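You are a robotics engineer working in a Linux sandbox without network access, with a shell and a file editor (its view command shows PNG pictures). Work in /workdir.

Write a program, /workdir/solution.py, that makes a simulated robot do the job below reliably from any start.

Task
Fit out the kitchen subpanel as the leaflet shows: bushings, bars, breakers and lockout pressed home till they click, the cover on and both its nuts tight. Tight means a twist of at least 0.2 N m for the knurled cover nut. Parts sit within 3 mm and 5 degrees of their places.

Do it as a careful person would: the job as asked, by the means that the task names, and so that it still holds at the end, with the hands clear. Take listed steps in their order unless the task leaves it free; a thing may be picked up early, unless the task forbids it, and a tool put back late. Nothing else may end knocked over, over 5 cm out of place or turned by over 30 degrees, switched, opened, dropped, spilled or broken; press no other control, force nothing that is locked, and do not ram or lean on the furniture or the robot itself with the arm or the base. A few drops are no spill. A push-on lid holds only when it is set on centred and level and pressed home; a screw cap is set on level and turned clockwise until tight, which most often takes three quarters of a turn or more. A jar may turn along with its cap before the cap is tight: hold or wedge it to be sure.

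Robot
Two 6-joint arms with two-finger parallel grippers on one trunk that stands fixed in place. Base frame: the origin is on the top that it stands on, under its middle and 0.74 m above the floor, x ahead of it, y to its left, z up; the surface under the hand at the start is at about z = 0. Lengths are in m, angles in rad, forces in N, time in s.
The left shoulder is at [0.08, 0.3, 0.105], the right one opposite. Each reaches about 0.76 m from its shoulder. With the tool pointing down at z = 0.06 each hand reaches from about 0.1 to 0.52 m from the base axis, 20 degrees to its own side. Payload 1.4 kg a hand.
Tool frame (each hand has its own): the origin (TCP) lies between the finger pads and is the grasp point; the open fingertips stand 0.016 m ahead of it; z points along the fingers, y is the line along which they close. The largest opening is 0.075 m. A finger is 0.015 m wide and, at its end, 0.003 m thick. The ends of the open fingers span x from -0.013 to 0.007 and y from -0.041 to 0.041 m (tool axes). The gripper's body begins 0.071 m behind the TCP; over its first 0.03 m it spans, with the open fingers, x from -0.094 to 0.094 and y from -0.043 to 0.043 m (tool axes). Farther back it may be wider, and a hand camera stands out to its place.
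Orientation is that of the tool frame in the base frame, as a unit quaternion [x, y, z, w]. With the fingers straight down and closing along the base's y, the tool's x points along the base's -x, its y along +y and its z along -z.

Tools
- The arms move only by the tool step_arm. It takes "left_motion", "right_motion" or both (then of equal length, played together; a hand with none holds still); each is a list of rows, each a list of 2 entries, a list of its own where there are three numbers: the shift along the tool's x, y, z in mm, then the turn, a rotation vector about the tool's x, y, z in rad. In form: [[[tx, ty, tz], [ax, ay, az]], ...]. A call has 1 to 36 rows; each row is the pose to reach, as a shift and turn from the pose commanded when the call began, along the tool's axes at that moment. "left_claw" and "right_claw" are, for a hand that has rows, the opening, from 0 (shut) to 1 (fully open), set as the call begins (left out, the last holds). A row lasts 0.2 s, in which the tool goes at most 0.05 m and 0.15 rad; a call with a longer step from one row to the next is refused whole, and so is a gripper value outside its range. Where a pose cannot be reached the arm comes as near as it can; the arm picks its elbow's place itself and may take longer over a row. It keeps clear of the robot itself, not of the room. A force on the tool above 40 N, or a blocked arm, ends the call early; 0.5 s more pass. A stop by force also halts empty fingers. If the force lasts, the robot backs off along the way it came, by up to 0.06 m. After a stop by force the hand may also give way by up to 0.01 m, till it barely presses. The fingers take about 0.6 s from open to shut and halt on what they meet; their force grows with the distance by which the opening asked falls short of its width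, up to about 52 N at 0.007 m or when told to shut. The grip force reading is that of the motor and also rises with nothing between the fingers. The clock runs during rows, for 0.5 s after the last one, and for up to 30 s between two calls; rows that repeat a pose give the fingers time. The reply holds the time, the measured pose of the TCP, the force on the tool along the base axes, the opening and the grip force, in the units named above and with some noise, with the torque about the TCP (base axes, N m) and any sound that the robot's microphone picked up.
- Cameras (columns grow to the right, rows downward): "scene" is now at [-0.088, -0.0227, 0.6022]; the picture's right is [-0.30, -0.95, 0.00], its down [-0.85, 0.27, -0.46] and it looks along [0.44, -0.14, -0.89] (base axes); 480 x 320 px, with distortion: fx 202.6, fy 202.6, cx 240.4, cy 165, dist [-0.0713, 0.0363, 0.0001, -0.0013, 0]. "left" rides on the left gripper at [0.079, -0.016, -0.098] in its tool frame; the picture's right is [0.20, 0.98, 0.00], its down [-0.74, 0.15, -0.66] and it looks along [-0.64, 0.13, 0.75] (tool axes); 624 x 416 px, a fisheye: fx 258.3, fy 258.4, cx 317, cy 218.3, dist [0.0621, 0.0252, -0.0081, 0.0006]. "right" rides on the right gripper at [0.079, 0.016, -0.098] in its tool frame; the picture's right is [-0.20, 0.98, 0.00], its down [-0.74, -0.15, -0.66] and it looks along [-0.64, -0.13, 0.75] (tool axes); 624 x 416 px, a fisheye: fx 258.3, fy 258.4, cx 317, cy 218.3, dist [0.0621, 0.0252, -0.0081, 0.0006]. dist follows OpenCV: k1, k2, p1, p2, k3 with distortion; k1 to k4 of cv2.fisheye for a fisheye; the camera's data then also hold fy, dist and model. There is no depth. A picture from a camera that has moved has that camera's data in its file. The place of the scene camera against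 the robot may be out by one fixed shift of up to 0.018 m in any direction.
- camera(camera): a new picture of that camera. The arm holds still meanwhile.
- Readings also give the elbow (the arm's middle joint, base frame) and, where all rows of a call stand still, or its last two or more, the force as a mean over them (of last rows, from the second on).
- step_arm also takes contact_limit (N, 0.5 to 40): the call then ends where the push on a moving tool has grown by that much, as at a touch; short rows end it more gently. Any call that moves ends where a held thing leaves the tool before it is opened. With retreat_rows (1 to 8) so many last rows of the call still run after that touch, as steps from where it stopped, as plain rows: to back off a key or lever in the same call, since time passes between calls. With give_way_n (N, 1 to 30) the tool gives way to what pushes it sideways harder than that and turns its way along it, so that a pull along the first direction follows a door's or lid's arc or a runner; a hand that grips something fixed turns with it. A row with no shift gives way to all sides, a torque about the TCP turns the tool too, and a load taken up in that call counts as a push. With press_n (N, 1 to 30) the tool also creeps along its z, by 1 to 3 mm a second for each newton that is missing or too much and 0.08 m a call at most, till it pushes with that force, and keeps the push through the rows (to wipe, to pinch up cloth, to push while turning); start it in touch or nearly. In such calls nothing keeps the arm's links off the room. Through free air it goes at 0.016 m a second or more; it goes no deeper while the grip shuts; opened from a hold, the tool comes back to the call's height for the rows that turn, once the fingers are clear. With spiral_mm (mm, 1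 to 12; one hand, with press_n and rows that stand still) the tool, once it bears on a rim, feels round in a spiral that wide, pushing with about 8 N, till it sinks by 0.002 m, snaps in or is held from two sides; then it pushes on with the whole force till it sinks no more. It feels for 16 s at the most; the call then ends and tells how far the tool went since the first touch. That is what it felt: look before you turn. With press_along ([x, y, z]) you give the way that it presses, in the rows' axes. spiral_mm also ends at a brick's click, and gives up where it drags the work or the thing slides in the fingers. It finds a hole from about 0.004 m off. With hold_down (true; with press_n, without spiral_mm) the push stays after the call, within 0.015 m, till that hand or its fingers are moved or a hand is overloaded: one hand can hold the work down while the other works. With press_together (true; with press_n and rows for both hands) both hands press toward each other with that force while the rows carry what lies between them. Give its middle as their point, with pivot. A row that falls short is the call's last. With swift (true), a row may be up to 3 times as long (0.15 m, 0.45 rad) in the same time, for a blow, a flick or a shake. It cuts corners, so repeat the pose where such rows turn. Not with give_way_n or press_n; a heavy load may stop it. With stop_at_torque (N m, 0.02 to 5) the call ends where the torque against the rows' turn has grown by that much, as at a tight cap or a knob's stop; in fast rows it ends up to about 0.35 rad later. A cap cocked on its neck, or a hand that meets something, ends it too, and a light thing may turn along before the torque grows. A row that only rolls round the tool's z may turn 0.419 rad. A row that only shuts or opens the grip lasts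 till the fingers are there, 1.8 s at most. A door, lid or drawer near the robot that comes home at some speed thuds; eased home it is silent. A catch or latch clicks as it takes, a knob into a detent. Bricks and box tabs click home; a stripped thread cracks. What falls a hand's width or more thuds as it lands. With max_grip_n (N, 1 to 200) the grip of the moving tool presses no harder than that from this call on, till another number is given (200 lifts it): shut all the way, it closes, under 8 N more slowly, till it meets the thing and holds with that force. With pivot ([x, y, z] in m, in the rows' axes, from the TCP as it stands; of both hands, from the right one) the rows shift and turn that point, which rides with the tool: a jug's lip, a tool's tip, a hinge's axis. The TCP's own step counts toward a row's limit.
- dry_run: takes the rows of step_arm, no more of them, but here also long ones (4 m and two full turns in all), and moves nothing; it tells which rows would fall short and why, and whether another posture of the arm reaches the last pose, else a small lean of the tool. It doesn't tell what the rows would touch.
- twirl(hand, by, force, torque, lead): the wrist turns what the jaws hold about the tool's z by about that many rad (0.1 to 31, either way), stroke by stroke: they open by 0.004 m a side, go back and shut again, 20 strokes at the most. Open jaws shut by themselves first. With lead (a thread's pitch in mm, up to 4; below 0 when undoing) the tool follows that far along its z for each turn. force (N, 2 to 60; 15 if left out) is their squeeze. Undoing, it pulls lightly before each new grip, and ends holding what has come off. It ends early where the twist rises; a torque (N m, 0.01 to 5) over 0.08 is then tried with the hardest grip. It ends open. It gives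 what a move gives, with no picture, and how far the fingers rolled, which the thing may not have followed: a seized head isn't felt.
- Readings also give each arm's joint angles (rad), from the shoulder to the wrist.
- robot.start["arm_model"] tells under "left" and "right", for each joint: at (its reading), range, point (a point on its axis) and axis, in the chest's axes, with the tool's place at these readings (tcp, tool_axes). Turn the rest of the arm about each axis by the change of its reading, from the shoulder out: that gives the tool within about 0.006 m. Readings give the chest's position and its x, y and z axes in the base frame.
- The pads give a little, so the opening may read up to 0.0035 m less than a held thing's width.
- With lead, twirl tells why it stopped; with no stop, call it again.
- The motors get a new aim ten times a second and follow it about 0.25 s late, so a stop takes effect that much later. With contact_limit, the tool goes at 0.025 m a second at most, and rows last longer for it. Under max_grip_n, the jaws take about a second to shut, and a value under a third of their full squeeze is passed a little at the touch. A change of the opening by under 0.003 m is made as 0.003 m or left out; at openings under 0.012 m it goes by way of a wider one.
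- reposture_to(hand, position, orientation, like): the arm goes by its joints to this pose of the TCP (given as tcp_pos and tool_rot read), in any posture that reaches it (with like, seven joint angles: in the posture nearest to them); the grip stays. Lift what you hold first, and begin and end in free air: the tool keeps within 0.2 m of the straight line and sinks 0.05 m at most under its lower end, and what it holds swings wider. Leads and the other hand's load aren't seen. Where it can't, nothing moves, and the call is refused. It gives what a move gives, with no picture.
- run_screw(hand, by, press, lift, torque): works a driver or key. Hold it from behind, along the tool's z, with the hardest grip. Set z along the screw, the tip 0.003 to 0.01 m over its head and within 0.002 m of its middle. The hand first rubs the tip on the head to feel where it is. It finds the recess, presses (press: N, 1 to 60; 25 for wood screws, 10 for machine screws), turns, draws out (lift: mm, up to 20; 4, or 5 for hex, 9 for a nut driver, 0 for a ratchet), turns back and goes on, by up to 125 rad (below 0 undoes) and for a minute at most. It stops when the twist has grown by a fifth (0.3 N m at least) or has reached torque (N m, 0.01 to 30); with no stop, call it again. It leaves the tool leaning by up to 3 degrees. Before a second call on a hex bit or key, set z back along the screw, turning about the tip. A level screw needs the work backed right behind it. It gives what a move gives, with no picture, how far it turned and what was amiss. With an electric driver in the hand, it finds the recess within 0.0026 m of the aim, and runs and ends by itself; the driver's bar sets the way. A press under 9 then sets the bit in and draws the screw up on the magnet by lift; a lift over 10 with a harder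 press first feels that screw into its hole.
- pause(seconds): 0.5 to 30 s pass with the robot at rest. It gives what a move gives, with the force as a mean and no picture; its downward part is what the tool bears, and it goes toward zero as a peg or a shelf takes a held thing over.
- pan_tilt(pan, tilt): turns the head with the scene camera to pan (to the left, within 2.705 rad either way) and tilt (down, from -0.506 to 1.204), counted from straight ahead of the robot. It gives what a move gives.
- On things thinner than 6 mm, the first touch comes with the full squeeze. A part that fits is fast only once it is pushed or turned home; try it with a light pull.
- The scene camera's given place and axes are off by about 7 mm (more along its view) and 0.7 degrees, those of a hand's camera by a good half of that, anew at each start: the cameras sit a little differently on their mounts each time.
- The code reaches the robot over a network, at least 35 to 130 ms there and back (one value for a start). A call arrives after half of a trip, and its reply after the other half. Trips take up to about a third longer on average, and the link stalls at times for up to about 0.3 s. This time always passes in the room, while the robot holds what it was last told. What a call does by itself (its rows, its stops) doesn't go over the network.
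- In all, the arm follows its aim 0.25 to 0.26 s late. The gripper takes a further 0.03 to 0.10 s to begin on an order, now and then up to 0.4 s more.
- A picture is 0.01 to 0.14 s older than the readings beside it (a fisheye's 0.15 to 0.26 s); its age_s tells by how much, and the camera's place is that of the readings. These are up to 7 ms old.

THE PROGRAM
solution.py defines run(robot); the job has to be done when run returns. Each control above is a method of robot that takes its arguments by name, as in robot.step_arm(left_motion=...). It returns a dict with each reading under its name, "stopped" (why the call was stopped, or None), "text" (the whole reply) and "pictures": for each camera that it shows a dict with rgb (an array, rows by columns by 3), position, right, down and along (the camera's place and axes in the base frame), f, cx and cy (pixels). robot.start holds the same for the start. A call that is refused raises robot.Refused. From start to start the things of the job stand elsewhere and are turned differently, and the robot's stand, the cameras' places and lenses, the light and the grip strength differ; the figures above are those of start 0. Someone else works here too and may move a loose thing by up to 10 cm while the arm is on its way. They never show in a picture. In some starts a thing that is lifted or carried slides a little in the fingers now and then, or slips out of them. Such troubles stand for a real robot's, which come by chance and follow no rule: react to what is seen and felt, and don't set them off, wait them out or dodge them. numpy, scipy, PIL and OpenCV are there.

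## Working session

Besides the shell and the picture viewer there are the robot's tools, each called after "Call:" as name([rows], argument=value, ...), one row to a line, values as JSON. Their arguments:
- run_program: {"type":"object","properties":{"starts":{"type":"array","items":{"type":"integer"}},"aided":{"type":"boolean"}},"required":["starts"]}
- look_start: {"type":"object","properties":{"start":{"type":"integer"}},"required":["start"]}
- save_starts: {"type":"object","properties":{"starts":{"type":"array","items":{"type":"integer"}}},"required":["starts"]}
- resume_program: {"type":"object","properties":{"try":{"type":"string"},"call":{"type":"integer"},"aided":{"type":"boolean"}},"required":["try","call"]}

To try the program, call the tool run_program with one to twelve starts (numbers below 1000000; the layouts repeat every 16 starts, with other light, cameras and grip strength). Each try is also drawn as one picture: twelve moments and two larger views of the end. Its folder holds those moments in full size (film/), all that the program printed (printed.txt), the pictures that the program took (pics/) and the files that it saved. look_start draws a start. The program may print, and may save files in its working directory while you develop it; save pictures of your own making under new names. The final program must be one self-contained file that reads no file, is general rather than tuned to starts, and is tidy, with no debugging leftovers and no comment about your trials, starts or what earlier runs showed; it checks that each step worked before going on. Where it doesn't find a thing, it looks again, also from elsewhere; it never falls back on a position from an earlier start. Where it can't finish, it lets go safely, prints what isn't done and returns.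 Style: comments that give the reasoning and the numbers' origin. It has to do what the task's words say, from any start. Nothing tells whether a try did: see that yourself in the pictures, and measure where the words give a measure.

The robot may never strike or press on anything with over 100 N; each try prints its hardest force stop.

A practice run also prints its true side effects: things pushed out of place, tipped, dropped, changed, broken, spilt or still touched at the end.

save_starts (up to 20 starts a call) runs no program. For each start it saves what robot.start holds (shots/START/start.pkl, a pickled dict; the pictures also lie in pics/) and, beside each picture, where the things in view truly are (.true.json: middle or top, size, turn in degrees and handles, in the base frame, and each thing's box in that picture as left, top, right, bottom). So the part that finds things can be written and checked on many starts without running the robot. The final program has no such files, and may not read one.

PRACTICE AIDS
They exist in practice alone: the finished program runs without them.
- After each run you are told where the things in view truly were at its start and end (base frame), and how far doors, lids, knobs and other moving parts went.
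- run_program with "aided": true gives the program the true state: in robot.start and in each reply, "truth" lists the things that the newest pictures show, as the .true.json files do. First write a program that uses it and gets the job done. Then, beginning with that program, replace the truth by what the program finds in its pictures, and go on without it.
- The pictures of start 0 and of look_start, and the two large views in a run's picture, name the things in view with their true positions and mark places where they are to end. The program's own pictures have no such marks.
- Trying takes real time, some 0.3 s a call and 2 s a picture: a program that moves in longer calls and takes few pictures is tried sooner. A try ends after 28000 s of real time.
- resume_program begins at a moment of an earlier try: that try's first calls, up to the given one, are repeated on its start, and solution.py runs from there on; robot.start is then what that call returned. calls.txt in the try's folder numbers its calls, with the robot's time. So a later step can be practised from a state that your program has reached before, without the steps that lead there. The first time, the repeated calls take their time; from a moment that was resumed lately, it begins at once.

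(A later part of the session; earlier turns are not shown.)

```bash
cd /workdir; for s in 114 115 120 124; do echo "== $s"; N=40 python dev/sum.py 025_start$s | cut -c1-200; done; cat dev/e13.py
```

```text
== 114
## 025_start114
<1 bushing> [164s p23 m60] DROPPED bushing ('carry', np.float64(0.28)) [ 0.245 -0.453 0.121]
   [164s p23 m60] TROUBLE the bushing has slipped out
<2 bushing> [255s p33 m101] DROPPED bushing ('lift',) [ 0.187 -0.398 0.108]
   [255s p33 m101] TROUBLE the bushing has slipped out
   [299s p39 m119] note right stopped in row 2: the force on the tool passed its limit at 43 N ['stopped in row 2: the force on the tool passed
   [316s p40 m131] on top [-0.6 -0.6 9.2] [-3. 0.5 0.7]
   [325s p40 m136] note right stopped in row 3: the force on the tool passed its limit at 41 N ['stopped in row 3: the force on the tool passed
   [331s p41 m140] TROUBLE the bushing isn't home
   [374s p48 m163] note right stopped in row 4: the force on the tool passed its limit at 42 N ['stopped in row 4: the force on the tool passed
   [391s p50 m174] on top [-0.6 0.3 9.7] [-2.8 -1. 0.2]
   [400s p50 m179] note right stopped in row 4: the force on the tool passed its limit at 45 N ['stopped in row 4: the force on the tool passed
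   [408s p52 m184] TROUBLE the bushing isn't home
   [423s p55 m187] aside [-0.073 -0.03 -0. ] [-0.073 -0.03 -0. ]
   [423s p55 m187] TROUBLE no bushing is within reach
   [482s p62 m209] note right stopped in row 4: the force on the tool passed its limit at 43 N ['stopped in row 4: the force on the tool passed
   [498s p66 m216] TROUBLE the bushing isn't home
   [546s p73 m235] note right stopped in row 2: the force on the tool passed its limit at 44 N ['stopped in row 2: the force on the tool passed
   [546s p73 m236] TROUBLE the right arm was stopped: stopped in row 2: the force on the tool passed its limit at 44 N
   [548s p74 m237] set down at [ 0.14 -0.12 0. ] up [0. 0. 1.] 0.45 [ 1.14 1.41 -1.84 0.22 0.05 -0.1 ]
   [612s p80 m262] TROUBLE the bushing meets something too soon
   [623s p82 m270] TROUBLE the bushing meets something too soon
   [623s p82 m270] GAVE UP the bushing meets something too soon
   [625s p83 m271] set down at [ 0.18 -0.08 0. ] up [0. 0. 1.] 0.43 [ 1.13 1.42 -1.81 0.38 0.03 0.18]
<4 neutral> [747s p94 m323] DROPPED neutral ('lift',) [0.505 0.026 0.106]
   [747s p94 m323] TROUBLE the neutral has slipped out
   [782s p99 m329] TROUBLE the neutral can't be drawn out
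   [794s p102 m332] aside [0.219 0.231 0.021] [0.213 0.232 0.027]
   [802s p103 m333] TROUBLE the neutral can't be gripped where it is
   [813s p106 m336] aside [0.224 0.228 0.009] [0.221 0.228 0.012]
   [813s p106 m336] TROUBLE no neutral is within reach
   [913s p122 m353] TROUBLE no neutral is within reach
   [947s p126 m357] TROUBLE no neutral is within reach
   [977s p130 m361] aside [0.094 0.043 0.058] [0.094 0.043 0.058]
   [977s p130 m361] TROUBLE no neutral is within reach
   [1013s p135 m366] aside [0.234 0.228 0.003] [0.234 0.222 0.013]
   [1032s p136 m368] TROUBLE the neutral can't be drawn out
   [1032s p136 m368] GAVE UP the neutral can't be drawn out
<5 ground> [1044s p139 m371] aside [0.237 0.23 0.01 ] [0.236 0.229 0.013]
   [1044s p139 m371] TROUBLE no ground is within reach
   [1054s p142 m374] aside [0.237 0.229 0.011] [0.236 0.229 0.013]
   [1054s p142 m374] TROUBLE no ground is within reach
   [1066s p145 m377] aside [0.236 0.229 0.012] [0.236 0.228 0.014]
   [1066s p145 m377] TROUBLE no ground is within reach
   [1077s p148 m380] aside [0.236 0.228 0.015] [0.236 0.228 0.015]
   [1077s p148 m380] TROUBLE no ground is within reach
   [1089s p151 m383] aside [0.236 0.229 0.013] [0.236 0.228 0.014]
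   [1089s p151 m383] TROUBLE no ground is within reach
   [1101s p154 m386] aside [0.236 0.228 0.011] [0.236 0.228 0.014]
   [1101s p154 m386] TROUBLE no ground is within reach
   [1113s p157 m389] aside [0.237 0.229 0.011] [0.236 0.228 0.013]
   [1113s p157 m389] TROUBLE no ground is within reach
   [1124s p160 m392] aside [0.237 0.229 0.01 ] [0.236 0.228 0.013]
   [1124s p160 m392] TROUBLE no ground is within reach
   [1124s p160 m392] GAVE UP no ground is within reach
<6 main> [1155s p164 m404] DROPPED main ('lift',) [ 0.425 -0.428 0.134]
   [1155s p164 m404] TROUBLE the main has slipped out
<8 blue> [1282s p178 m474] DROPPED blue ('carry', np.float64(0.27)) [ 0.332 -0.392 0.17 ]
   [1282s p178 m474] TROUBLE the blue has slipped out
<10 yellow> [1412s p192 m547] note right stopped in row 5: the held thing left the tool ['stopped in row 5: the held thing left the tool']
   [1412s p192 m547] TROUBLE the yellow has slipped out
<11 yellow> [1484s p201 m586] DROPPED yellow ('lift',) [ 0.475 -0.502 0.149]
   [1484s p201 m586] TROUBLE the yellow has slipped out
<12 blue> [1561s p211 m625] DROPPED blue ('lift',) [ 0.376 -0.373 0.124]
   [1561s p211 m625] TROUBLE the blue has slipped out
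   [1599s p216 m639] set down at [ 0.193 -0.14 0.012] up [-0. -1. 0.] 2.19 [ 1.12 1.61 -2.04 0.41 0.04 0.45]
   [1643s p221 m658] set down at [ 0.217 -0.405 0.002] up [ 0. -0.18 0.98] 0.39 [-1.26 1.12 -1.92 -0.06 0.69 -0.54]
   [1713s p227 m697] note right stopped in row 4: the force on the tool passed its limit at 40 N ['stopped in row 4: the force on the tool pass
   [1727s p228 m707] on top [-0.9 0.5 1.1] [-4.5 0.5 -1.2]
<13 cover> [1758s p232 m726] DROPPED cover ('lift',) [0.313 0.147 0.103]
   [1758s p232 m726] TROUBLE the cover has slipped out
<15 nut> [2035s p248 m857] DROPPED nut ('lift',) [0.586 0.1 0.098]
   [2035s p248 m857] TROUBLE the nut has slipped out
   [2068s p253 m877] set down at [0.203 0.026 0.013] up [1. 0. 0.] 2.2 [-1.13 1.48 -1.84 0.62 -0.28 -0.93]
   [2107s p258 m897] set down at [ 0.238 -0.02 0.004] up [0.35 0. 0.94] 0.47 [-1.38 1.33 -1.8 0.74 0.76 1.31]
<16 lockout> [2353s p268 m999] DROPPED lockout ('lift',) [ 0.224 -0.642 0.102]
   [2353s p268 m999] TROUBLE the lockout has slipped out
   [2384s p273 m1017] set down at [ 0.319 -0.422 0.002] up [0.27 0. 0.96] 0.37 [-0.79 1.29 -1.79 0.21 0.8 1.93]
   [2408s p276 m1025] TROUBLE the lockout can't be gripped where it is
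   [2443s p286 m1035] TROUBLE the lockout can't be made out
   [2477s p293 m1053] set down at [ 0.231 -0.485 0.027] up [-0. 0.98 -0.18] 2.17 [-1.27 1.41 -1.95 0.17 0.99 1.96]
   [2509s p296 m1061] UNSEEN lockout
   [2511s p297 m1062] UNSEEN lockout
   [2514s p298 m1063] aside [-0.084 -0.271 0.021] [-0.085 -0.27 0.024]
   [2537s p301 m1076] set down at [0.258 0. 0.004] up [0. 0.18 0.98] 0.44 [ 1.25 1.35 -1.87 0.82 -0.72 -1.14]
   [2565s p305 m1085] TROUBLE the lockout can't be gripped where it is
   [2580s p309 m1089] TROUBLE the lockout can't be gripped where it is
   [2594s p312 m1092] TROUBLE the lockout can't be gripped where it is
   [2627s p318 m1107] set down at [ 0.24 -0.02 0. ] up [0. 0. 1.] 0.44 [ 1.2 1.42 -1.87 0.67 -0.54 -1.14]
   [2681s p325 m1139] lowered (0.0, 2.2) [-0.5 1.5 11.4 0.2 -0.1 0. ] [-4.3 -3.3 -1.3]
   [2690s p326 m1146] lowered (-0.0, -2.2) [-0.7 -2.2 11.1 -0.1 -0.4 0.2] [-2. -1.8 -1.2]
   [2698s p327 m1154] lowered (-1.8, 0.0) [-2.9 -0.3 10.8 -0.1 -0.1 0.1] [-3.9 -3. -0.4]
   [2709s p328 m1163] lowered (1.8, -0.0) [ 1.6 -0.3 10.9 0.3 -0.3 0.2] [-1. -0.3 0. ]
   [2719s p329 m1172] lowered (0.1, 4.4) [ 0.2 3.8 11.2 0.3 -0.4 -0.3] [-4.5 -2.2 -1.6]
   [2729s p330 m1181] lowered (-0.1, -4.4) [ 0.3 -5. 10.7 -0. -0.1 0. ] [-1.2 -1.2 1.4]
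   [2736s p331 m1187] lowered (-1.8, 2.2) [-2.1 1.5 10.9 -0.1 -0.1 -0.1] [-0.9 -0.9 1. ]
   [2747s p332 m1196] lowered (1.8, -2.2) [ 1.7 -2.3 10.8 0.2 -0.3 0.1] [-1.5 -1.5 -0.7]
   [2756s p333 m1204] lowered (1.8, 2.2) [ 0.6 2. 10.9 0.1 -0.2 -0.1] [-2.4 -1.7 -0.6]
   [2766s p334 m1213] lowered (-1.8, -2.2) [-2.7 -2.9 11.4 0. -0.3 0.1] [-4. -3.6 -1.5]
   [2771s p335 m1219] TROUBLE the lockout doesn't go in
   [2789s p338 m1234] lowered (0.0, 2.2) [-0.9 1.3 11.2 -0.2 0.1 0. ] [-4.7 -2.6 -1.7]
   [2796s p339 m1240] lowered (-0.0, -2.2) [-0.4 -2.8 10.7 0.2 -0.2 0. ] [-2.8 -2.8 -1.2]
   [2803s p340 m1246] lowered (-1.8, 0.0) [-2.1 -1.1 11. 0.2 -0.1 -0.2] [-4.3 -2.6 -0.2]
   [2813s p341 m1255] lowered (1.8, -0.0) [ 0.8 -0.7 10.9 0.1 -0.4 -0.1] [-3.8 -2.8 -0.7]
   [2822s p342 m1263] lowered (0.1, 4.4) [-0.6 4.3 10.8 -0.1 0.2 0. ] [3.7 3.5 4.4]
   [2832s p343 m1272] lowered (-0.1, -4.4) [ 0.6 -4.5 10.7 -0.2 -0.1 0.1] [-3.4 -2.1 -1.6]
   [2839s p344 m1278] lowered (-1.8, 2.2) [-2. 1.1 10.9 -0. 0.1 -0.1] [-4.4 -3.5 -1.2]
   [2849s p345 m1287] lowered (1.8, -2.2) [ 1.2 -3.5 10.7 0.1 -0.2 0.1] [-1.6 -0.8 0. ]
   [2857s p346 m1293] lowered (1.8, 2.2) [ 1. 1.8 10.8 0. -0.3 -0.1] [-2.1 -1.3 -1.4]
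   [2867s p347 m1302] lowered (-1.8, -2.2) [-2.1 -2.2 10.6 0. -0.4 0.3] [-4. -1.7 0.1]
   [2872s p348 m1308] TROUBLE the lockout doesn't go in
   [2872s p348 m1308] GAVE UP the lockout doesn't go in
   [2873s p349 m1309] set down at [ 0.18 -0.12 0. ] up [0. 0. 1.] 0.45 [ 1.09 1.56 -1.99 0.4 0.03 0.47]
   [2895s p351 m1317] FINISHED 13
== 115
## 025_start115
<0 bushing> [128s p21 m36] DROPPED bushing ('lift',) [ 0.188 -0.533 0.108]
   [128s p21 m36] TROUBLE the bushing has slipped out
<1 bushing> [226s p32 m85] DROPPED bushing ('lift',) [ 0.194 -0.455 0.107]
   [226s p32 m85] TROUBLE the bushing has slipped out
<2 bushing> [316s p43 m129] DROPPED bushing ('carry', np.float64(0.83)) [ 0.281 -0.224 0.097]
   [316s p43 m129] TROUBLE the bushing has slipped out
   [335s p46 m132] TROUBLE the bushing can't be gripped where it is
   [342s p49 m135] TROUBLE the bushing can't be gripped where it is
   [354s p52 m138] aside [-0.068 -0.03 0.007] [-0.068 -0.03 0.007]
<3 bushing> [434s p60 m179] DROPPED bushing ('lift',) [ 0.09 -0.541 0.1 ]
   [434s p60 m179] TROUBLE the bushing has slipped out
   [459s p70 m189] TROUBLE the bushing can't be made out
   [492s p78 m208] set down at [0.14 0.06 0. ] up [0. 0. 1.] 0.61 [ 1.1 1.18 -1.63 0.44 0.76 1.52]
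<4 neutral> [622s p88 m264] DROPPED neutral ('lift',) [ 0.468 -0.017 0.116]
   [622s p88 m264] TROUBLE the neutral has slipped out
   [662s p93 m283] set down at [ 0.166 -0.003 0.026] up [ 0. -0.64 0.76] 0.51 [-0.87 1.05 -1.62 0.31 -1.14 -1.02]
   [692s p100 m295] note left stopped in row 3 (left hand): the force on the tool passed its limit at 40 N ['stopped in row 3 (left hand): the 
   [693s p100 m296] TROUBLE the left arm was stopped: stopped in row 3 (left hand): the force on the tool passed its limit at 40 N
<5 ground> [782s p110 m337] TROUBLE the fingers don't get down beside the ground
   [815s p115 m356] DROPPED ground ('lift',) [0.465 0.219 0.106]
   [815s p115 m356] TROUBLE the ground has slipped out
   [861s p122 m376] set down at [ 0.166 -0.003 0.026] up [ 0. -0.64 0.76] 0.49 [-0.88 1.06 -1.64 0.34 -1.14 -1. ]
<6 main> [968s p138 m425] DROPPED main ('carry', np.float64(0.62)) [ 0.425 -0.165 0.159]
   [968s p138 m425] TROUBLE the main has slipped out
   [1120s p164 m455] note left None ["left OOR: row 7 (row 7: the arm would meet the robot's body; short by 0.01 m and 0.017 rad)"]
   [1122s p164 m456] TROUBLE the left arm was stopped: out of reach
   [1126s p166 m458] TROUBLE no main is within reach
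   [1201s p180 m473] TROUBLE no main is to be seen
   [1238s p183 m476] TROUBLE the main isn't where it was
   [1273s p186 m479] TROUBLE the main isn't where it was
   [1298s p188 m482] note right None ["right OOR: row 6 (row 6: the arm would meet the robot's body; short by 0.012 m and 0.105 rad)"]
   [1300s p188 m483] TROUBLE the right arm was stopped: out of reach
   [1313s p191 m486] TROUBLE the main isn't where it was
   [1313s p191 m486] GAVE UP the main isn't where it was
<7 yellow> [1346s p195 m501] DROPPED yellow ('lift',) [ 0.334 -0.516 0.149]
   [1346s p195 m501] TROUBLE the yellow has slipped out
<8 blue> [1427s p204 m544] DROPPED blue ('lift',) [ 0.362 -0.381 0.149]
   [1427s p204 m544] TROUBLE the blue has slipped out
<9 white> [1509s p213 m584] DROPPED white ('lift',) [ 0.428 -0.583 0.148]
   [1509s p213 m584] TROUBLE the white has slipped out
   [1542s p218 m602] set down at [ 0.193 -0.12 0.012] up [-0. -1. 0.] 2.19 [ 1.04 1.8 -2.2 0.58 0.12 0.52]
   [1609s p223 m621] set down at [ 0.22 -0.4 0. ] up [0. 0. 1.] 0.43 [-1.29 1.14 -1.92 -0.07 0.6 -0.52]
<10 yellow> [1732s p232 m675] DROPPED yellow ('lift',) [ 0.484 -0.47 0.148]
   [1732s p232 m675] TROUBLE the yellow has slipped out
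   [1792s p237 m692] set down at [ 0.315 -0.503 0.002] up [ 0. -0.18 0.98] 0.44 [-1.1 1.33 -1.81 0.35 1.06 1.68]
<11 yellow> [1899s p247 m743] set down at [ 0.213 -0.14 0.012] up [-0. 1. 0.] 2.19 [ 1.03 1.58 -2.03 0.29 -0.09 0.56]
   [1956s p252 m762] set down at [ 0.18 -0.5 0. ] up [0. 0. 1.] 0.29 [-0.41 1.07 -1.79 -0.06 -0.75 0.68]
<12 blue> [2052s p262 m811] set down at [ 0.213 -0.14 0.012] up [-0. 1. 0.] 2.18 [ 0.88 1.86 -2.19 0.42 0.09 0.7 ]
   [2059s p262 m813] note right None ['heard: thud']
   [2061s p262 m814] DROPPED blue ('carry', np.float64(0.85)) [ 0.184 -0.162 0.125]
   [2061s p262 m814] TROUBLE the blue has slipped out
   [2102s p267 m827] set down at [ 0.22 -0.4 0. ] up [0. 0. 1.] 0.4 [-1.3 1.13 -1.91 -0.08 0.61 -0.51]
<13 cover> [2196s p277 m879] DROPPED cover ('carry', np.float64(0.53)) [ 0.361 -0.024 0.156]
   [2196s p277 m879] TROUBLE the cover has slipped out
   [2463s p303 m907] TROUBLE no cover is to be seen
   [2599s p317 m922] TROUBLE no cover is to be seen
   [2743s p331 m937] TROUBLE no cover is to be seen
   [2873s p345 m952] TROUBLE no cover is to be seen
   [3013s p359 m967] TROUBLE no cover is to be seen
   [3167s p373 m982] TROUBLE no cover is to be seen
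   [3303s p387 m997] TROUBLE no cover is to be seen
   [3303s p387 m997] GAVE UP no cover is to be seen
   [3324s p389 m1000] FINISHED 12
== 120
## 025_start120
<0 bushing> [107s p18 m33] DROPPED bushing ('carry', np.float64(0.27)) [ 0.3 -0.451 0.124]
   [107s p18 m33] TROUBLE the bushing has slipped out
   [181s p34 m51] TROUBLE the bushing isn't where it was
<2 bushing> [324s p50 m117] DROPPED bushing ('lift',) [ 0.325 -0.376 0.108]
   [324s p50 m117] TROUBLE the bushing has slipped out
<3 bushing> [490s p81 m166] TROUBLE no bushing is to be seen
   [554s p95 m182] TROUBLE no bushing is to be seen
   [618s p109 m198] TROUBLE no bushing is to be seen
   [682s p123 m214] TROUBLE no bushing is to be seen
   [747s p137 m230] TROUBLE no bushing is to be seen
   [812s p151 m246] TROUBLE no bushing is to be seen
   [874s p165 m262] TROUBLE no bushing is to be seen
   [938s p179 m278] TROUBLE no bushing is to be seen
   [938s p179 m278] GAVE UP no bushing is to be seen
<4 neutral> [987s p187 m304] SLID 1.2 [ 0.1 -0.4 1. ]
<5 ground> [1038s p194 m337] TROUBLE the ground isn't seen in the fingers
   [1042s p196 m339] SLID 1.7 [-0. -0. 1.3]
   [1050s p197 m346] TROUBLE the ground isn't seen in the fingers
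   [1052s p198 m347] set down at [ 0.48 -0.26 0. ] up [0. 0. 1.] 0.42 [-0.09 1.19 -1.57 0.79 0.63 1.04]
   [1058s p199 m348] SLID 3.3 [-0.6 0.5 2.1]
   [1119s p206 m381] DONE ground in place 0
<6 main> [1135s p208 m389] DROPPED main ('lift',) [ 0.42 -0.426 0.138]
   [1135s p208 m389] TROUBLE the main has slipped out
<7 yellow> [1208s p217 m428] note right None ['heard: thud']
   [1210s p217 m429] DROPPED yellow ('carry', np.float64(0.23)) [ 0.368 -0.551 0.169]
   [1210s p217 m429] TROUBLE the yellow has slipped out
<8 blue> [1292s p226 m471] DROPPED blue ('carry', np.float64(0.53)) [ 0.359 -0.289 0.166]
   [1292s p226 m471] TROUBLE the blue has slipped out
<9 white> [1524s p258 m528] TROUBLE the way is out of reach
   [1524s p259 m528] TROUBLE the way is out of reach
   [1524s p260 m528] TROUBLE the way is out of reach
   [1524s p261 m528] TROUBLE the way is out of reach
   [1524s p262 m528] TROUBLE the way is out of reach
   [1524s p263 m528] TROUBLE the way is out of reach
   [1524s p264 m528] TROUBLE the way is out of reach
   [1524s p265 m528] TROUBLE the way is out of reach
   [1524s p265 m528] GAVE UP the way is out of reach
   [1524s p266 m528] TROUBLE the way is out of reach
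<10 yellow> [1524s p266 m528] TROUBLE the way is out of reach
   [1524s p267 m528] TROUBLE the way is out of reach
   [1524s p268 m528] TROUBLE the way is out of reach
   [1524s p269 m528] TROUBLE the way is out of reach
   [1524s p270 m528] TROUBLE the way is out of reach
   [1524s p271 m528] TROUBLE the way is out of reach
   [1524s p272 m528] TROUBLE the way is out of reach
   [1524s p273 m528] TROUBLE the way is out of reach
   [1524s p273 m528] GAVE UP the way is out of reach
   [1524s p274 m528] TROUBLE the way is out of reach
<11 yellow> [1524s p274 m528] TROUBLE the way is out of reach
   [1524s p275 m528] TROUBLE the way is out of reach
   [1524s p276 m528] TROUBLE the way is out of reach
   [1524s p277 m528] TROUBLE the way is out of reach
   [1524s p278 m528] TROUBLE the way is out of reach
   [1524s p279 m528] TROUBLE the way is out of reach
   [1524s p280 m528] TROUBLE the way is out of reach
   [1524s p281 m528] TROUBLE the way is out of reach
   [1524s p281 m528] GAVE UP the way is out of reach
   [1524s p282 m528] TROUBLE the way is out of reach
<12 blue> [1524s p282 m528] TROUBLE no blue is to be seen
   [1524s p283 m528] TROUBLE the way is out of reach
   [1524s p284 m528] TROUBLE the way is out of reach
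   [1524s p285 m528] TROUBLE the way is out of reach
   [1524s p286 m528] TROUBLE the way is out of reach
   [1524s p287 m528] TROUBLE the way is out of reach
   [1524s p288 m528] TROUBLE the way is out of reach
   [1524s p289 m528] TROUBLE the way is out of reach
   [1524s p289 m528] GAVE UP the way is out of reach
   [1524s p290 m528] TROUBLE the way is out of reach
<13 cover> [1524s p290 m528] TROUBLE the way is out of reach
   [1524s p291 m528] TROUBLE the way is out of reach
   [1524s p292 m528] TROUBLE the way is out of reach
   [1524s p293 m528] TROUBLE the way is out of reach
   [1524s p294 m528] TROUBLE the way is out of reach
   [1524s p295 m528] TROUBLE the way is out of reach
   [1524s p296 m528] TROUBLE the way is out of reach
   [1524s p297 m528] TROUBLE the way is out of reach
   [1524s p297 m528] GAVE UP the way is out of reach
   [1524s p298 m528] TROUBLE the way is out of reach
   [1524s p299 m528] TROUBLE the way is out of reach
   [1524s p300 m528] TROUBLE the way is out of reach
   [1524s p300 m528] FINISHED 8
== 124
## 025_start124
<1 bushing> [165s p22 m57] DROPPED bushing ('carry', np.float64(0.83)) [ 0.268 -0.172 0.117]
   [165s p22 m57] TROUBLE the bushing has slipped out
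   [266s p39 m87] note right stopped in row 24: the force on the tool passed its limit at 41 N ['stopped in row 24: the force on the tool passe
   [271s p39 m88] TROUBLE the right arm was stopped: stopped in row 24: the force on the tool passed its limit at 41 N
   [272s p40 m89] set down at [ 0.18 -0.08 0. ] up [0. 0. 1.] 0.45 [ 1.14 1.43 -1.82 0.36 0.02 0.35]
   [348s p45 m108] note right stopped in row 18: the force on the tool passed its limit at 40 N ['stopped in row 18: the force on the tool pass
   [352s p45 m109] TROUBLE the right arm was stopped: stopped in row 18: the force on the tool passed its limit at 40 N
   [358s p47 m112] note right stopped in row 2: the force on the tool passed its limit at 55 N ['stopped in row 2: the force on the tool passed
   [359s p47 m113] TROUBLE the right arm was stopped: stopped in row 2: the force on the tool passed its limit at 55 N
   [361s p48 m114] set down at [ 0.18 -0.08 0. ] up [0. 0. 1.] 0.45 [ 1.15 1.43 -1.82 0.37 0.02 0.35]
   [435s p54 m134] note right stopped in row 2: the force on the tool passed its limit at 51 N ['stopped in row 2: the force on the tool passed
   [436s p54 m135] TROUBLE the right arm was stopped: stopped in row 2: the force on the tool passed its limit at 51 N
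   [440s p56 m137] TROUBLE the bushing isn't seen in the fingers
   [442s p57 m138] set down at [ 0.18 -0.08 0. ] up [0. 0. 1.] 0.42 [ 1.11 1.42 -1.81 0.37 0.02 0.13]
   [528s p63 m166] TROUBLE the bushing meets something too soon
   [539s p65 m174] TROUBLE the bushing meets something too soon
   [539s p65 m174] GAVE UP the bushing meets something too soon
   [541s p66 m175] set down at [ 0.18 -0.08 0. ] up [0. 0. 1.] 0.41 [ 1.11 1.41 -1.81 0.36 0.02 0.13]
   [578s p67 m177] note right stopped in row 7: the held thing left the tool ['stopped in row 7: the held thing left the tool']
   [578s p67 m177] TROUBLE the bushing has slipped out
   [628s p77 m188] FINISHED 1
import traceback
RESUME=None
DROP_P=0.7
DROP=[None]
_play=Arm.play
def _dropping_play(self,joints,opening=None,**options):
    d=DROP[0]
    if d and self.held and not options and len(joints)>=4 and _TAG[0] in (('pick',) if d[0]=='lift' else ('align','set down')):
        DROP[0]=None; k=len(joints)-2 if d[0]=='lift' else max(1,int(d[1]*(len(joints)-2)))
        r=_play(self,joints[:k],opening)
        if r: return r
        _play(self,joints[k:k+2],self.opening+0.012); _play(self,self.still(1.0),0.0)
        dev_print('  DROPPED',self.held.kind,d,self.T[:3,3])
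        return 'the held thing left the tool'
    return _play(self,joints,opening,**options)
Arm.play=_dropping_play
def run(robot):
    if RESUME: job=dev_restore(robot,*RESUME)
    else: job=Job(Counting(robot)); _JOB[0]=job; job.dev_things=lambda: job.world.things()
    rng=np.random.default_rng(int(abs(job.robot.start['right_force'][0])*10+job.robot.start['pictures']['scene']['rgb'].sum())); stp=None
    try:
        if not RESUME: job.get_ready()
        for k,stp in enumerate(STEPS):
            u=rng.random(3)
            if any(stp is d for d in job.world.fitted): continue
            dev_print('=====',k,stp.kind,'cpu',round(_time.process_time())); dev_checkpoint()
            DROP[0]=(('lift',) if u[1]<0.55 else ('carry',round(u[2],2))) if u[0]<DROP_P else None
            try: job.do(stp)
            except MISHAPS as t:
                dev_print('GAVE UP',t if isinstance(t,Trouble) else traceback.format_exc())
                if k>=13: break
                try: job.recover(stp,False)
                except MISHAPS as t: dev_trouble(t)
                if job.out.held: break
        else: stp=None
        job.finish(stp)
        dev_print('FINISHED',len(job.world.fitted))
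    except Exception: dev_print(traceback.format_exc())
    finally: dev_save(job.robot.start)
```

```bash
cd /workdir; python dev/sum.py 025_start124 150 370 | cut -c1-190; cat dev/show.py | head -30
```

```text
## 025_start124
[151s p21 m50] bench 1.0 [-1.4 1.8 2.2]
[153s p21 m52] at grasp [-0.3 0.4 -0.3] [ 1.5 -0.3 -2.4]
[155s p21 m53] gripped 27.8 29 [-0.1 0.1 0.2] [-0.5 0.4 0.4]
[155s p22 m53] hold 0.91 47 [-0.3 -0.3 0.1 -0. 0. -0. ]
[165s p22 m57] DROPPED bushing ('carry', np.float64(0.83)) [ 0.268 -0.172 0.117]
[165s p22 m57] TROUBLE the bushing has slipped out
[165s p22 m57] ckpt 79 trouble
[168s p24 m59] see cover 0.02 0.74 104 0.36 [ 3. 2.2 -10.6 1. 0.1 1.1]
[176s p25 m60] survey right [ 0.48 2.18 -1.9 -0.11 -0.02 -0.24] missing ['bushing']
[181s p26 m61] survey right [ 0.81 1.37 -1.25 -0.14 0.02 -0.88] missing ['bushing']
[186s p27 m62] survey right [ 0.84 0.93 -0.72 0.17 -0. -0.11] missing ['bushing']
[191s p28 m63] survey right [-0.63 1.19 -1.04 0.02 0.01 -0.1 ] missing ['bushing']
[193s p29 m64] survey right [-0.64 0.93 -0.73 0.17 0. -0.09] missing ['bushing']
[197s p30 m65] see main -0.06 0.66 46 0.41 [-0.4 -3.6 1.2 -0.2 -0. -9.2]
[197s p30 m65] survey right [-0.56 2.03 -1.82 -0.15 0.01 -0.17] missing ['bushing']
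[204s p31 m66] survey right [ 0.31 0.88 -0.62 0.12 0.01 -0.87] missing ['bushing']
[210s p32 m67] survey right [ 1.06 1.36 -1.24 -0.14 0.02 -0.89] missing ['bushing']
[213s p33 m68] survey right [ 1.09 0.92 -0.71 0.17 -0. -0.11] missing ['bushing']
[224s p34 m70] survey left [ 0.07 0.89 -0.62 0.16 -0.04 0.82] missing ['bushing']
[226s p35 m71] survey left [ 0.32 1.39 -1.25 -0.11 -0.05 0.82] missing ['bushing']
[230s p36 m72] see nut -0.42 0.14 81 0.41 [-6. -5.9 0.1 0.1 -0.1 0. ]
[230s p36 m72] new nut [ 0.66 0.04 -0.003] 0 up [-0. -0. 1.] -3.3
[230s p36 m72] survey left [ 0.04 0.97 -0.77 0.23 -0.03 0.04] missing ['bushing']
[241s p37 m74] pick right bushing 81 [0.1 3. 2.5 0. 0. 0. ] z -2.1 cost 0.4 lean 0.0 0.0 play 8.0 0
[243s p38 m75] pick right bushing 22 [0.2 0.1 1.6 0. 0. 0. ] z -0.5 cost 0.4 lean 0.0 0.0 play 8.0 0
[252s p38 m81] bench 0.7 [-0.4 -0.3 2.3]
[255s p38 m84] at grasp [0.2 0.3 1.1] [ 0.4 -0.1 -1.7]
[257s p38 m85] gripped 28.9 29 [0.2 0. 1.6] [ 2.1 -1. -0.1]
[257s p39 m85] hold 0.91 51 [-0.3 -0.2 0.3 -0. -0. 0. ]
[266s p39 m87] note right stopped in row 24: the force on the tool passed its limit at 41 N ['stopped in row 24: the force on the tool passed its limit at 41 N']
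[271s p39 m88] TROUBLE the right arm was stopped: stopped in row 24: the force on the tool passed its limit at 41 N
[271s p39 m88] ckpt 127 trouble
[272s p40 m89] set down at [ 0.18 -0.08 0. ] up [0. 0. 1.] 0.45 [ 1.14 1.43 -1.82 0.36 0.02 0.35]
[301s p41 m90] held 497 0.67 [-0.2 0.3 2. ] 0.68 [-0.1 0. 2.5] 28.9
[311s p41 m94] down [-6.7 -2.4 1.4 -0.3 1.3 -0.1] [0.2 0. 1.1]
[323s p43 m97] pick right bushing 75 [-1.1 0.4 -1.4 0. 0. 0. ] z 0.1 cost 0.42 lean 0.0 0.0 play 8.0 0
[327s p44 m98] pick right bushing 22 [ 0.5 -0.5 -0.1 0. 0. 0. ] z -0.1 cost 0.42 lean 0.0 0.0 play 8.0 0
[337s p44 m103] bench 1.5 [0.7 0.5 2.8]
[339s p44 m105] at grasp [ 0.4 0.6 -0.1] [-1.2 -0.9 -1. ]
[340s p44 m106] gripped 28.9 29 [-0.1 0.4 -0.4] [0.5 1.6 0.3]
[340s p45 m106] hold 0.88 48 [ 0.1 -0.1 -0.1 -0. -0. 0. ]
[348s p45 m108] note right stopped in row 18: the force on the tool passed its limit at 40 N ['stopped in row 18: the force on the tool passed its limit at 40 N']
[352s p45 m109] TROUBLE the right arm was stopped: stopped in row 18: the force on the tool passed its limit at 40 N
[352s p45 m109] ckpt 154 trouble
[357s p47 m111] held 553 0.64 [-0.1 -0.2 2.3] 0.65 [-0.5 0.3 1.4] 29.0
[357s p47 m111] box 0.8 698 [-2.9 -2.4 -6.2 -0.6 1.1 -0. ]
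[357s p47 m111] align bushing 16 [-0.3 1.8 15.4 -0.7 0.1 0.3]
[358s p47 m112] note right stopped in row 2: the force on the tool passed its limit at 55 N ['stopped in row 2: the force on the tool passed its limit at 55 N']
[359s p47 m113] TROUBLE the right arm was stopped: stopped in row 2: the force on the tool passed its limit at 55 N
[359s p47 m113] ckpt 160 trouble
[361s p48 m114] set down at [ 0.18 -0.08 0. ] up [0. 0. 1.] 0.45 [ 1.15 1.43 -1.82 0.37 0.02 0.35]
import sys,cv2,numpy as np,pickle
# show.py log out cols scale crop(x0,y0,x1,y1 in upright picture) idx...
log=pickle.load(open(sys.argv[1],'rb')); out=sys.argv[2]; cols=int(sys.argv[3]); sc=float(sys.argv[4]); x0,y0,x1,y1=map(int,sys.argv[5].split(','))
ims=[]
for i in map(int,sys.argv[6:]):
    e=log[i]; im=e['pic']['rgb'][...,::-1]
    if e['pic']['model']=='fisheye': im=im[::-1,::-1]
    im=cv2.resize(im[y0:y1,x0:x1],None,fx=sc,fy=sc,interpolation=cv2.INTER_CUBIC if sc>1 else cv2.INTER_AREA)
    cv2.putText(im,f"{i} {e['name']}",(4,14),0,0.5,(0,255,255),1); ims.append(im)
h=max(i.shape[0] for i in ims); w=max(i.shape[1] for i in ims)
ims=[cv2.copyMakeBorder(i,0,h-i.shape[0],0,w-i.shape[1],0) for i in ims]
while len(ims)%cols: ims.append(np.zeros_like(ims[0]))
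cv2.imwrite(out,np.vstack([np.hstack(ims[i:i+cols]) for i in range(0,len(ims),cols)]))
```

```bash
cd /workdir; cat src/h_world.py src/g_grasp.py src/g_tipped.py
```

```text
# ----------------------------------------------------------------------------
# What is known about the bench.
# ----------------------------------------------------------------------------

NEAR = 0.42  # beyond this distance from a hand's camera a part is too few pixels to trust


def upright(T):
    return flat(T[0, 3], T[1, 3], yaw_of(T), T[2, 3])


class World:
    def __init__(self, arms):
        self.robot_parts = [Thing("mast", np.eye(4))] + [Thing("pedestal", pose(arm.chain.base)) for arm in arms]
        self.box = self.leaflet = None
        self.fitted, self.loose = [], []  # the steps done, and the parts that stand about
        self.upset = False                # something has gone wrong, so parts may have fallen

    def fixed(self):
        return [thing for thing in (self.box, self.leaflet) if thing] + self.robot_parts

    def things(self, but=None):
        return self.fixed() + [part for part in self.loose if part is not but]

    def of_kind(self, kind):
        return [part for part in self.loose if part.kind == kind]

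    def in_box(self, part):
        return (np.abs(apply(inv(self.box.T), part.middle)[:2]) < (0.09, 0.125)).all()

    def add_to_box(self, done):
        """From now on the part counts as a piece of the box."""
        self.fitted.append(done)
        solids = [s._replace(lo=s.lo + step.seat[:3, 3], hi=s.hi + step.seat[:3, 3])
                  for step in self.fitted for s in SHAPES[step.kind].solids]
        self.box = Thing("box", self.box.T, Shape(box_solids() + solids, 4 * MM))

    def missing(self, held=()):
        """The kinds of which fewer are known than the job still needs."""
        kinds = [step.kind for step in STEPS if not any(step is done for done in self.fitted)]
        # The gaudy kinds first: once known, they can't be taken for pale or dark ones.
        order = ("yellow", "blue", "bushing", "lockout", "ground", "cover", "white", "main", "neutral", "nut")
        return [kind for kind in order if len(self.of_kind(kind)) + held.count(kind) < kinds.count(kind)]

    def first_sight_of_box(self, view, turns):
        """The best fit of the box in a view whose camera may be centimetres and degrees off."""
        finder, best = Finder(view), Fit(None, None, 0.0, 0)
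        guesses = [g for patch in finder.patches("box", [], 3) for g in finder.poses_at("box", patch, [], turns)]
        mark = pose(np.array(MARKS["box"].middle) * MM)
        for _, T in sorted(guesses, key=lambda guess: -guess[0])[:3]:
            if not view.lens.fisheye:
                fits = [view.fit(Thing("box", T), [], spread_of(15, 2, 0.7, 5), (4, 3, 2, 2))]
            else:
                starts = [T @ mark @ pose(R=rot(np.array(tilt) * DEG)) @ inv(mark)
                          for tilt in ((0, 0, 0), (4, 0, 0), (-4, 0, 0), (0, 4, 0), (0, -4, 0))]
                fits = (view.fit(Thing("box", S), [], spread_of(20, 15, 5, 5), (16, 16, 12, 8, 5, 3, 2, 2)) for S in starts)
            for fit in fits:
                if fit.count > 150 and fit.share > best.share:
                    best = fit
                if best.share > 0.62:
                    return best
        return best if best.share > 0.5 else None

    def see_box(self, arm, view, held=()):
        """Where the box seems to be in this view, which also goes into the arm's calibration."""
        for reaches in ((8, 5, 3, 2, 2), (20, 14, 10, 6, 4, 2, 2)):
            fit = view.fit(self.box, self.things()[1:] + list(held), spread_of(6, 6, 1.5, 1.5), reaches)
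            dev_print("    box", round(fit.share, 2), fit.count, (twist_to(self.box.T, fit.T) * TW).round(1))  #DEV
            if fit.share > 0.5 and fit.count > 80:
                arm.calibration.note_box(arm.q, view, fit)
                return fit.T
        return None

    @staticmethod
    def note(part, finder, others):
        finder.face(part, others)
        part.T, part.seen_in = settled(part.kind, part.T), finder.view

    def update(self, view, held=()):
        """Refits the loose parts in view, forgets those that are gone and seeks those not known."""
        finder, eye, held = Finder(view, self.upset), view.place[:3, 3], list(held)
        if self.leaflet:
            fit = view.fit(self.leaflet, self.things()[:1] + self.loose, spread_of(8, 2, 0.3, 2), (8, 5, 3, 2))
            if fit.share > 0.5 and fit.count > 30 and norm(self.leaflet.middle - eye) < NEAR:
                self.leaflet.T = upright(fit.T)
        for part in sorted(self.loose, key=lambda part: norm(part.middle - eye)):
            distance, others = norm(part.middle - eye), self.things(part) + held
            if distance > NEAR or len(view.outline(part, others)[0]) < FEW + 4:
                continue
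            surety, fit = finder.refind(part, others)
            dev_print("    see", part.kind, round(surety, 2), round(fit.share, 2), fit.count, round(distance, 2), (twist_to(part.T, fit.T) * TW).round(1)) if surety < 0.08 else 0  #DEV
            if surety > 0:
                part.T = fit.T
                self.note(part, finder, others)
            if surety < -0.12 and fit.share < 0.55 or part.kind in BARS and overlap(part, self.of_kind("cover")):
                self.loose.remove(part)  # the cover's white strip can pass for a bar
        for kind in self.missing([thing.kind for thing in held]):
            for part in finder.search(kind, self.things() + held, NEAR):
                if kind in self.missing([thing.kind for thing in held]) and (abs(part.foot) < 12 * MM or self.in_box(part)):
                    self.note(part, finder, self.things() + held)
                    part.unsure = self.upset
                    self.loose.append(part)
                    dev_print("    new", kind, part.T[:3, 3].round(3), round(yaw_of(part.T) / DEG), "up", part.T[2, :3].round(2), round(part.foot / MM, 1))  #DEV


# ----------------------------------------------------------------------------
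# The job, and how each part can be held.
# ----------------------------------------------------------------------------

# A part's place in the box, and the heights above it at which the hand stops to look and correct:
# the last is 4 to 5 mm over the first thing that the part can touch.
Step = namedtuple("Step", "kind seat stops")


def step(kind, x, y, z, *stops):
    return Step(kind, flat(x * MM, y * MM, 0, z * MM), [stop * MM for stop in stops])


# The leaflet's pictures 2 to 9, in their order.  Breakers go from left to right, screws to the front.
STEPS = [step("bushing", x, y, FLOOR - 10.5, 16) for x, y in HOLES]
STEPS += [step(kind, x, y, 17, 14) for kind, (x, y) in HOLDERS.items()]
STEPS += [step("main", RAIL_X, 3 * PITCH, RAIL_FLOOR, 50, 16)]
STEPS += [step(kind, RAIL_X, (1.5 - k) * PITCH, RAIL_FLOOR, 62, 16)
          for k, kind in enumerate(("yellow", "blue", "white", "yellow", "yellow", "blue"))]
STEPS += [step("cover", 0, 0, RIM, 34, 18)]
STEPS += [step("nut", x, y, RIM + 3, 16) for x, y in STUDS]
STEPS += [step("lockout", RAIL_X - 10, 3 * PITCH, RAIL_FLOOR + 56, 17)]

# Where along the part's x the pads bear and between which heights (mm), its width there, the ways
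# the hand may face (degrees against the part), a cost that ranks the grips, how far each open finger
# stands off (mm), and whether the fingertips first come to rest on the part at the lower height.
Grip = namedtuple("Grip", "x low top width yaws cost play rests", defaults=(0.0, 8.0, False))
ACROSS_Y, ACROSS_X, ANY_WAY = (0, 180), (90, -90), range(-180, 180, 15)
# Seated breakers are 3 mm apart, too little for a finger, so they go in by the handle.  The tips then
# rest on the top, which carries the push.
NARROW_BREAKER = [Grip(-9, 56, 67, 11.4, ACROSS_Y, 0, 3.5, True), Grip(0, 44, 56, 46, ACROSS_X, 0.6), Grip(0, 44, 56, 24.8, ACROSS_Y, 0.6)]
BAR = [Grip(0, 14.3, 21.6, 10.4, ACROSS_X)]
# In a tight spot a round part is taken higher up with less play, and right by a wall with the pads' front half.
GRIPS = dict(bushing=[Grip(0, 13.5, 21.3, 29, ANY_WAY)] + [Grip(x, 15.5, 21.3, 29, ANY_WAY, 0.3 + x / 10, 4.0) for x in (0, 4)],
             nut=[Grip(0, 4, 13.7, 25, ANY_WAY)] + [Grip(x, 5, 13.7, 25, ANY_WAY, 0.3 + x / 10, 4.0) for x in (0, 4.5)],
             neutral=BAR, ground=BAR, yellow=NARROW_BREAKER, blue=NARROW_BREAKER, white=NARROW_BREAKER,
             main=[Grip(0, 44, 56, 52.6, ACROSS_Y), Grip(-9, 56, 67, 39, ACROSS_Y, 0.2, 3.5, True), Grip(0, 44, 56, 46, ACROSS_X, 0.3)],
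             cover=[Grip(-13.1, 10, 30, 13.2, ACROSS_X)],
             lockout=[Grip(0, 8, 20, 16, ACROSS_X), Grip(0, 8, 20, 46.8, ACROSS_Y, 0.2)])
# To press a part home from above, the fingertips stand on its top in the same way.
PRESSES = dict(bushing=Grip(0, 21.3, 23, 19, ANY_WAY), main=Grip(4, 56, 58, 30, (0,)), lockout=Grip(0, 20, 22, 22, ACROSS_Y),
               **dict.fromkeys(("neutral", "ground"), Grip(0, 21.6, 23.6, 30, ACROSS_Y)),
               **dict.fromkeys(("yellow", "blue", "white"), Grip(0, 56, 58, 17, ACROSS_Y)))
LOW_PARTS = ("bushing", "nut", "lockout") + BARS
PAD = FELT_SKIN[0][FELT_SKIN[0][:, 1] == 0]
RELEASE = 3.0  # mm from each finger to the part after letting go

# hold: the tool in the part's axes once it is gripped; reach: the same while the part still stands.
Grasp = namedtuple("Grasp", "grip hold reach cost")


def grasp_of(grip, yaw, lean, side):
    """Leaning about the line of closing lasts till the part is set down.  Leaning sideways
    lasts only till the pads shut and turn the part square to them."""
    R = hand_down(0, (lean, 0))
    pad = PAD @ R.T
    pad[:, 2] += grip.low * MM - pad[:, 2].min()
    bearing = pad[pad[:, 2] <= grip.top * MM].mean(0)
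    tool = pose((-bearing[0], 0, grip.low * MM - (PAD @ R.T)[:, 2].min()), R)
    middle = pose(UP * bearing[2])
    tipped = raised(middle @ pose(R=rot((side, 0, 0))) @ inv(middle), 0.4 * abs(side) * grip.width * MM)
    along = pose((grip.x * MM, 0, 0))
    facing = flat(0, 0, yaw) @ along if grip.yaws is ANY_WAY else along @ flat(0, 0, yaw)
    return Grasp(grip, facing @ tool, facing @ tipped @ tool, grip.cost + abs(lean) + 3 * abs(side))


GRASPS = {kind: sorted((grasp_of(grip, yaw * DEG, lean, side) for grip in grips for yaw in grip.yaws
                        for lean in (0, 0.1, 0.2, 0.3, 0.4, 0.5, 0.6, 0.7, 0.78, -0.1, -0.2, -0.3, -0.4, -0.5)
                        for side in ((0,) if grip.yaws is ANY_WAY or grip.rests else (0, 0.1, -0.1, 0.2, -0.2, 0.3, -0.3))),
                       key=lambda grasp: grasp.cost) for kind, grips in GRIPS.items()}


def opening_for(grip, play):
    return min((grip.width + 2 * play) * MM, FULL_OPENING)


def blocked(arm, T, point, things):
    """Whether something stands between a point and the camera of a hand at T."""
    sight = np.linspace(point, apply(T, arm.calibration.camera()[:3, 3]), 24)[3:]
    return clearance(np.c_[sight, np.full(len(sight), 4 * MM)], things, MM) < 0


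def awkwardness(arm, T, opening, things, spare=0.0, margin=1.0):
    """A cost for having the hand at T and `spare` above it; infinite if it doesn't reach or fit.
    A plan keeps the full margins, so that there is a part of them left when it is carried out."""
    q = arm.solve(T)
    if min(arm.chain.slack(q), arm.slack(raised(T, spare))) < SLACK * max(margin, 0.55):
        return np.inf
    spheres = arm.spheres(q, arm.hand(opening))
    gap = min(clearance(spheres, things, 8 * MM), lowest(spheres[spheres[:, 3] > 0]))
    if 0 < gap < 8 * MM:  # the cover juts out, so there may be less room on the way down
        gap = min(clearance(spheres + (0, 0, h, 0), things, gap) for h in (0.015, 0.03))
    if q[1] > 1.3:  # the arm itself is in the way only with a steep upper arm; that room is less sure, and harmless to meet
        own = min(arm.chain.own_room(arm.solve(raised(T, h)), max(opening, WIDE)) for h in (0, 0.04, 0.075))
        gap = min(gap, 2.2 * MM + 0.35 * own)
    if gap < 1.5 * MM * margin:
        return np.inf
    return 0.5 * (1 - gap / (8 * MM)) + 0.1 * abs(q[5]) + 0.4 * blocked(arm, T, apply(T, TIPS), things)


def best_place(arm, kind, hold, grip, places, things, spare, margin=1.0):
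    """The handiest of the places for a part held that way: a cost and the place."""
    return min(((awkwardness(arm, T @ hold, opening_for(grip, RELEASE), things, spare, margin), T) for T in places),
               key=lambda option: option[0])


def ferrying(grasp):
    """Setting a part down and taking it again is as bad as a grasp that leans by this much."""
    return 0.8


def best_grasp(arm, part, others, then, under=np.inf):
    """The cheapest grasp of a part, or None.  `then` tells the cost of what is to follow it."""
    best = None
    for grasp in pinches(arm, part.kind, tuple(part.T[2, :3].round(2))) if part.tipped else GRASPS[part.kind]:
        if grasp.cost > under:
            break
        T = part.T @ grasp.reach
        cost = grasp.cost + awkwardness(arm, T, opening_for(grasp.grip, grasp.grip.play), others, 6 * MM)
        cost += sum(max(0, 0.8 - norm(twist_to(T, tried)[3:]) * 1.3) for tried in part.shunned)
        if cost < under and (cost := cost + then(grasp) + blocked(arm, raised(T, 20 * MM), part.middle, others)) < under:
            best, under = grasp._replace(cost=cost), cost
    return best


# ----------------------------------------------------------------------------
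# A part that has slipped out may have fallen over.  It is then pinched with the hand
# leaning one way, and set down with the hand leaning the other.
# ----------------------------------------------------------------------------

def pinch_faces(axis, x, y, z):
    """Two faces of a block that lie square to an axis: the axis, their distance, and points midway between them."""
    solid = block(None, x, y, z)
    size = solid.hi - solid.lo
    spans = [[0] if k == axis else np.linspace(-1, 1, 3 if size[k] < 30 * MM else 5) * (size[k] / 2 - 2.5 * MM) for k in range(3)]
    return np.eye(3)[axis], size[axis] / MM, np.unique((solid.lo + solid.hi) / 2 + list(itertools.product(*spans)), axis=0)


def breaker_faces(half):
    return [pinch_faces(0, 23, half, (46, 56)), pinch_faces(1, 32, half, (20, 56)), pinch_faces(2, (-4, 23), half, (0, 56))]


# A round part lies with its x up, so its y is the diameter to take.
FACES = dict(bushing=[pinch_faces(1, 2.5, 15, (10.5, 21.3)), pinch_faces(1, 2.5, 9.7, (-1, 8))],
             nut=[pinch_faces(1, 2.5, 12.5, (0, 13.7)), pinch_faces(2, 10, 2.5, (0, 13.7))],
             lockout=[pinch_faces(axis, 8, 23.4, (0, 20)) for axis in range(3)],
             main=breaker_faces(26.3), cover=[pinch_faces(0, (-19.7, -6.5), 2.5, (12, 30))],
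             **dict.fromkeys(BARS, [pinch_faces(2, 7, 36, (0, 21.6)), pinch_faces(0, 7, 36, (0, 12.3))]),
             **dict.fromkeys(("yellow", "blue", "white"), breaker_faces(12.4)))
PAD_FACE = np.array([(x, 0, z) for x in np.arange(-20, 7, 2) for z in np.arange(-5, 15, 2) if x > z - 20]) * MM
# How far a part may still be tilted (rad) when it is let go: under half of what would tip it back.
SETTLES = dict(dict.fromkeys(SHAPES, 0.18), nut=0.54, bushing=0.27, lockout=0.27)

# A part's pose over the origin as it is let go, the one that it then falls into, and what that leaves to do.
Release = namedtuple("Release", "cost T rest")


def releases(kind):
    for up, turns in RESTS[kind]:
        rest = laid(kind, turn_onto(up, UP))
        yield Release(2 * turns, rest, rest)
        for tilt, axis in itertools.product(np.arange(0.09, SETTLES[kind] + 0.01, 0.09), np.vstack([np.eye(3)[:2], -np.eye(3)[:2]])):
            yield Release(2 * turns + 1.5 * tilt, laid(kind, rot(tilt * axis) @ rest[:3, :3]), rest)
    # A bar on its side can only be pinched from top to foot, as it is longer than the fingers open.  It is
    # stood on one end, leaning like a ladder, and let down on its foot.
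    for tilt in (0.7, 0.85, 1.0, 1.15, -0.7, -0.85, -1.0, -1.15) * (kind in BARS):
        yield Release(abs(tilt), laid(kind, rot((tilt, 0, 0))), np.eye(4))


RELEASES = {kind: sorted(releases(kind), key=lambda release: release.cost) for kind in RESTS}


def clears_bench(hand, T):
    """Whether a hand at T is off the bench: its fingertips by 1.5 mm, and what is less sure by 6 mm."""
    return (apply(T, hand[:, :3])[:, 2] - hand[:, 3] > np.where(hand[:, 2] > 0, 1.5 * MM, 6 * MM)).all()


def releases_for(arm, kind, hold, grip):
    """The ways to set down a part that is held like that, the best first."""
    hand = arm.hand(opening_for(grip, 6))
    return (release for release in RELEASES[kind] if (kind in BARS or abs(release.T[2] @ hold[:, 1]) < 0.15)
            and clears_bench(hand, release.T @ hold))


@functools.lru_cache(None)
def pinches(arm, kind, up):
    """The grasps of a part that lies with this direction of its own pointing up, the cheapest first."""
    lying, found = laid(kind, turn_onto(up, UP)), []
    height = apply(lying, SHAPES[kind].points)[:, 2].max()
    for (axis, width, points), sign in itertools.product(FACES[kind], (1, -1)):
        if abs(axis @ lying[2, :3]) > 0.7:
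            continue
        grip, down = Grip(0, 0, height / MM, width, (), 0, 6.0), unit(axis * (axis @ lying[2, :3]) - lying[2, :3])
        hand, fingers = arm.hand(opening_for(grip, grip.play)), np.vstack(finger_points(opening_for(grip, 1)))
        for lean, point in itertools.product(np.arange(-8, 7) * 0.1, points):
            R = np.c_[np.cross(sign * axis, down), sign * axis, down] @ rot((0, lean, 0))
            hold = pose(point - R @ (1 * MM, 0, 11 * MM), R)
            if not clears_bench(hand, lying @ hold):
                continue
            sweep = np.vstack([apply(hold, fingers) + h * lying[2, :3] for h in (0, 0.012, 0.03)])
            bearing = min((SHAPES[kind].distance(apply(hold, PAD_FACE + (0, side * width * MM / 2, 0))) < 0.5 * MM).sum() for side in (-1, 1))
            release = bearing >= 8 and SHAPES[kind].distance(sweep).min() > 0.5 * MM and next(releases_for(arm, kind, hold, grip), None)
            if release:
                cost = release.cost + 0.6 * abs(lean) + 0.3 * np.arccos(np.clip(-(release.T @ hold)[2, 2], -1, 1)) \
                    + 4 / bearing + 4 * norm(point - SHAPES[kind].middle)
                low = apply(lying @ hold, PAD)[:, 2].min()
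                found += [Grasp(grip._replace(low=low / MM), hold, spin @ hold, cost)
                          for spin in same_places(kind, np.eye(4)) if norm(apply(spin, up) - up) < 0.05]
    return sorted(found, key=lambda grasp: grasp.cost)
```

```bash
cd /workdir; python dev/show.py runs/025_start124/log.pkl tmp/a.png 3 1.0 0,0,624,416 22 23 24 46 61 62
```

```text
(no output)
```

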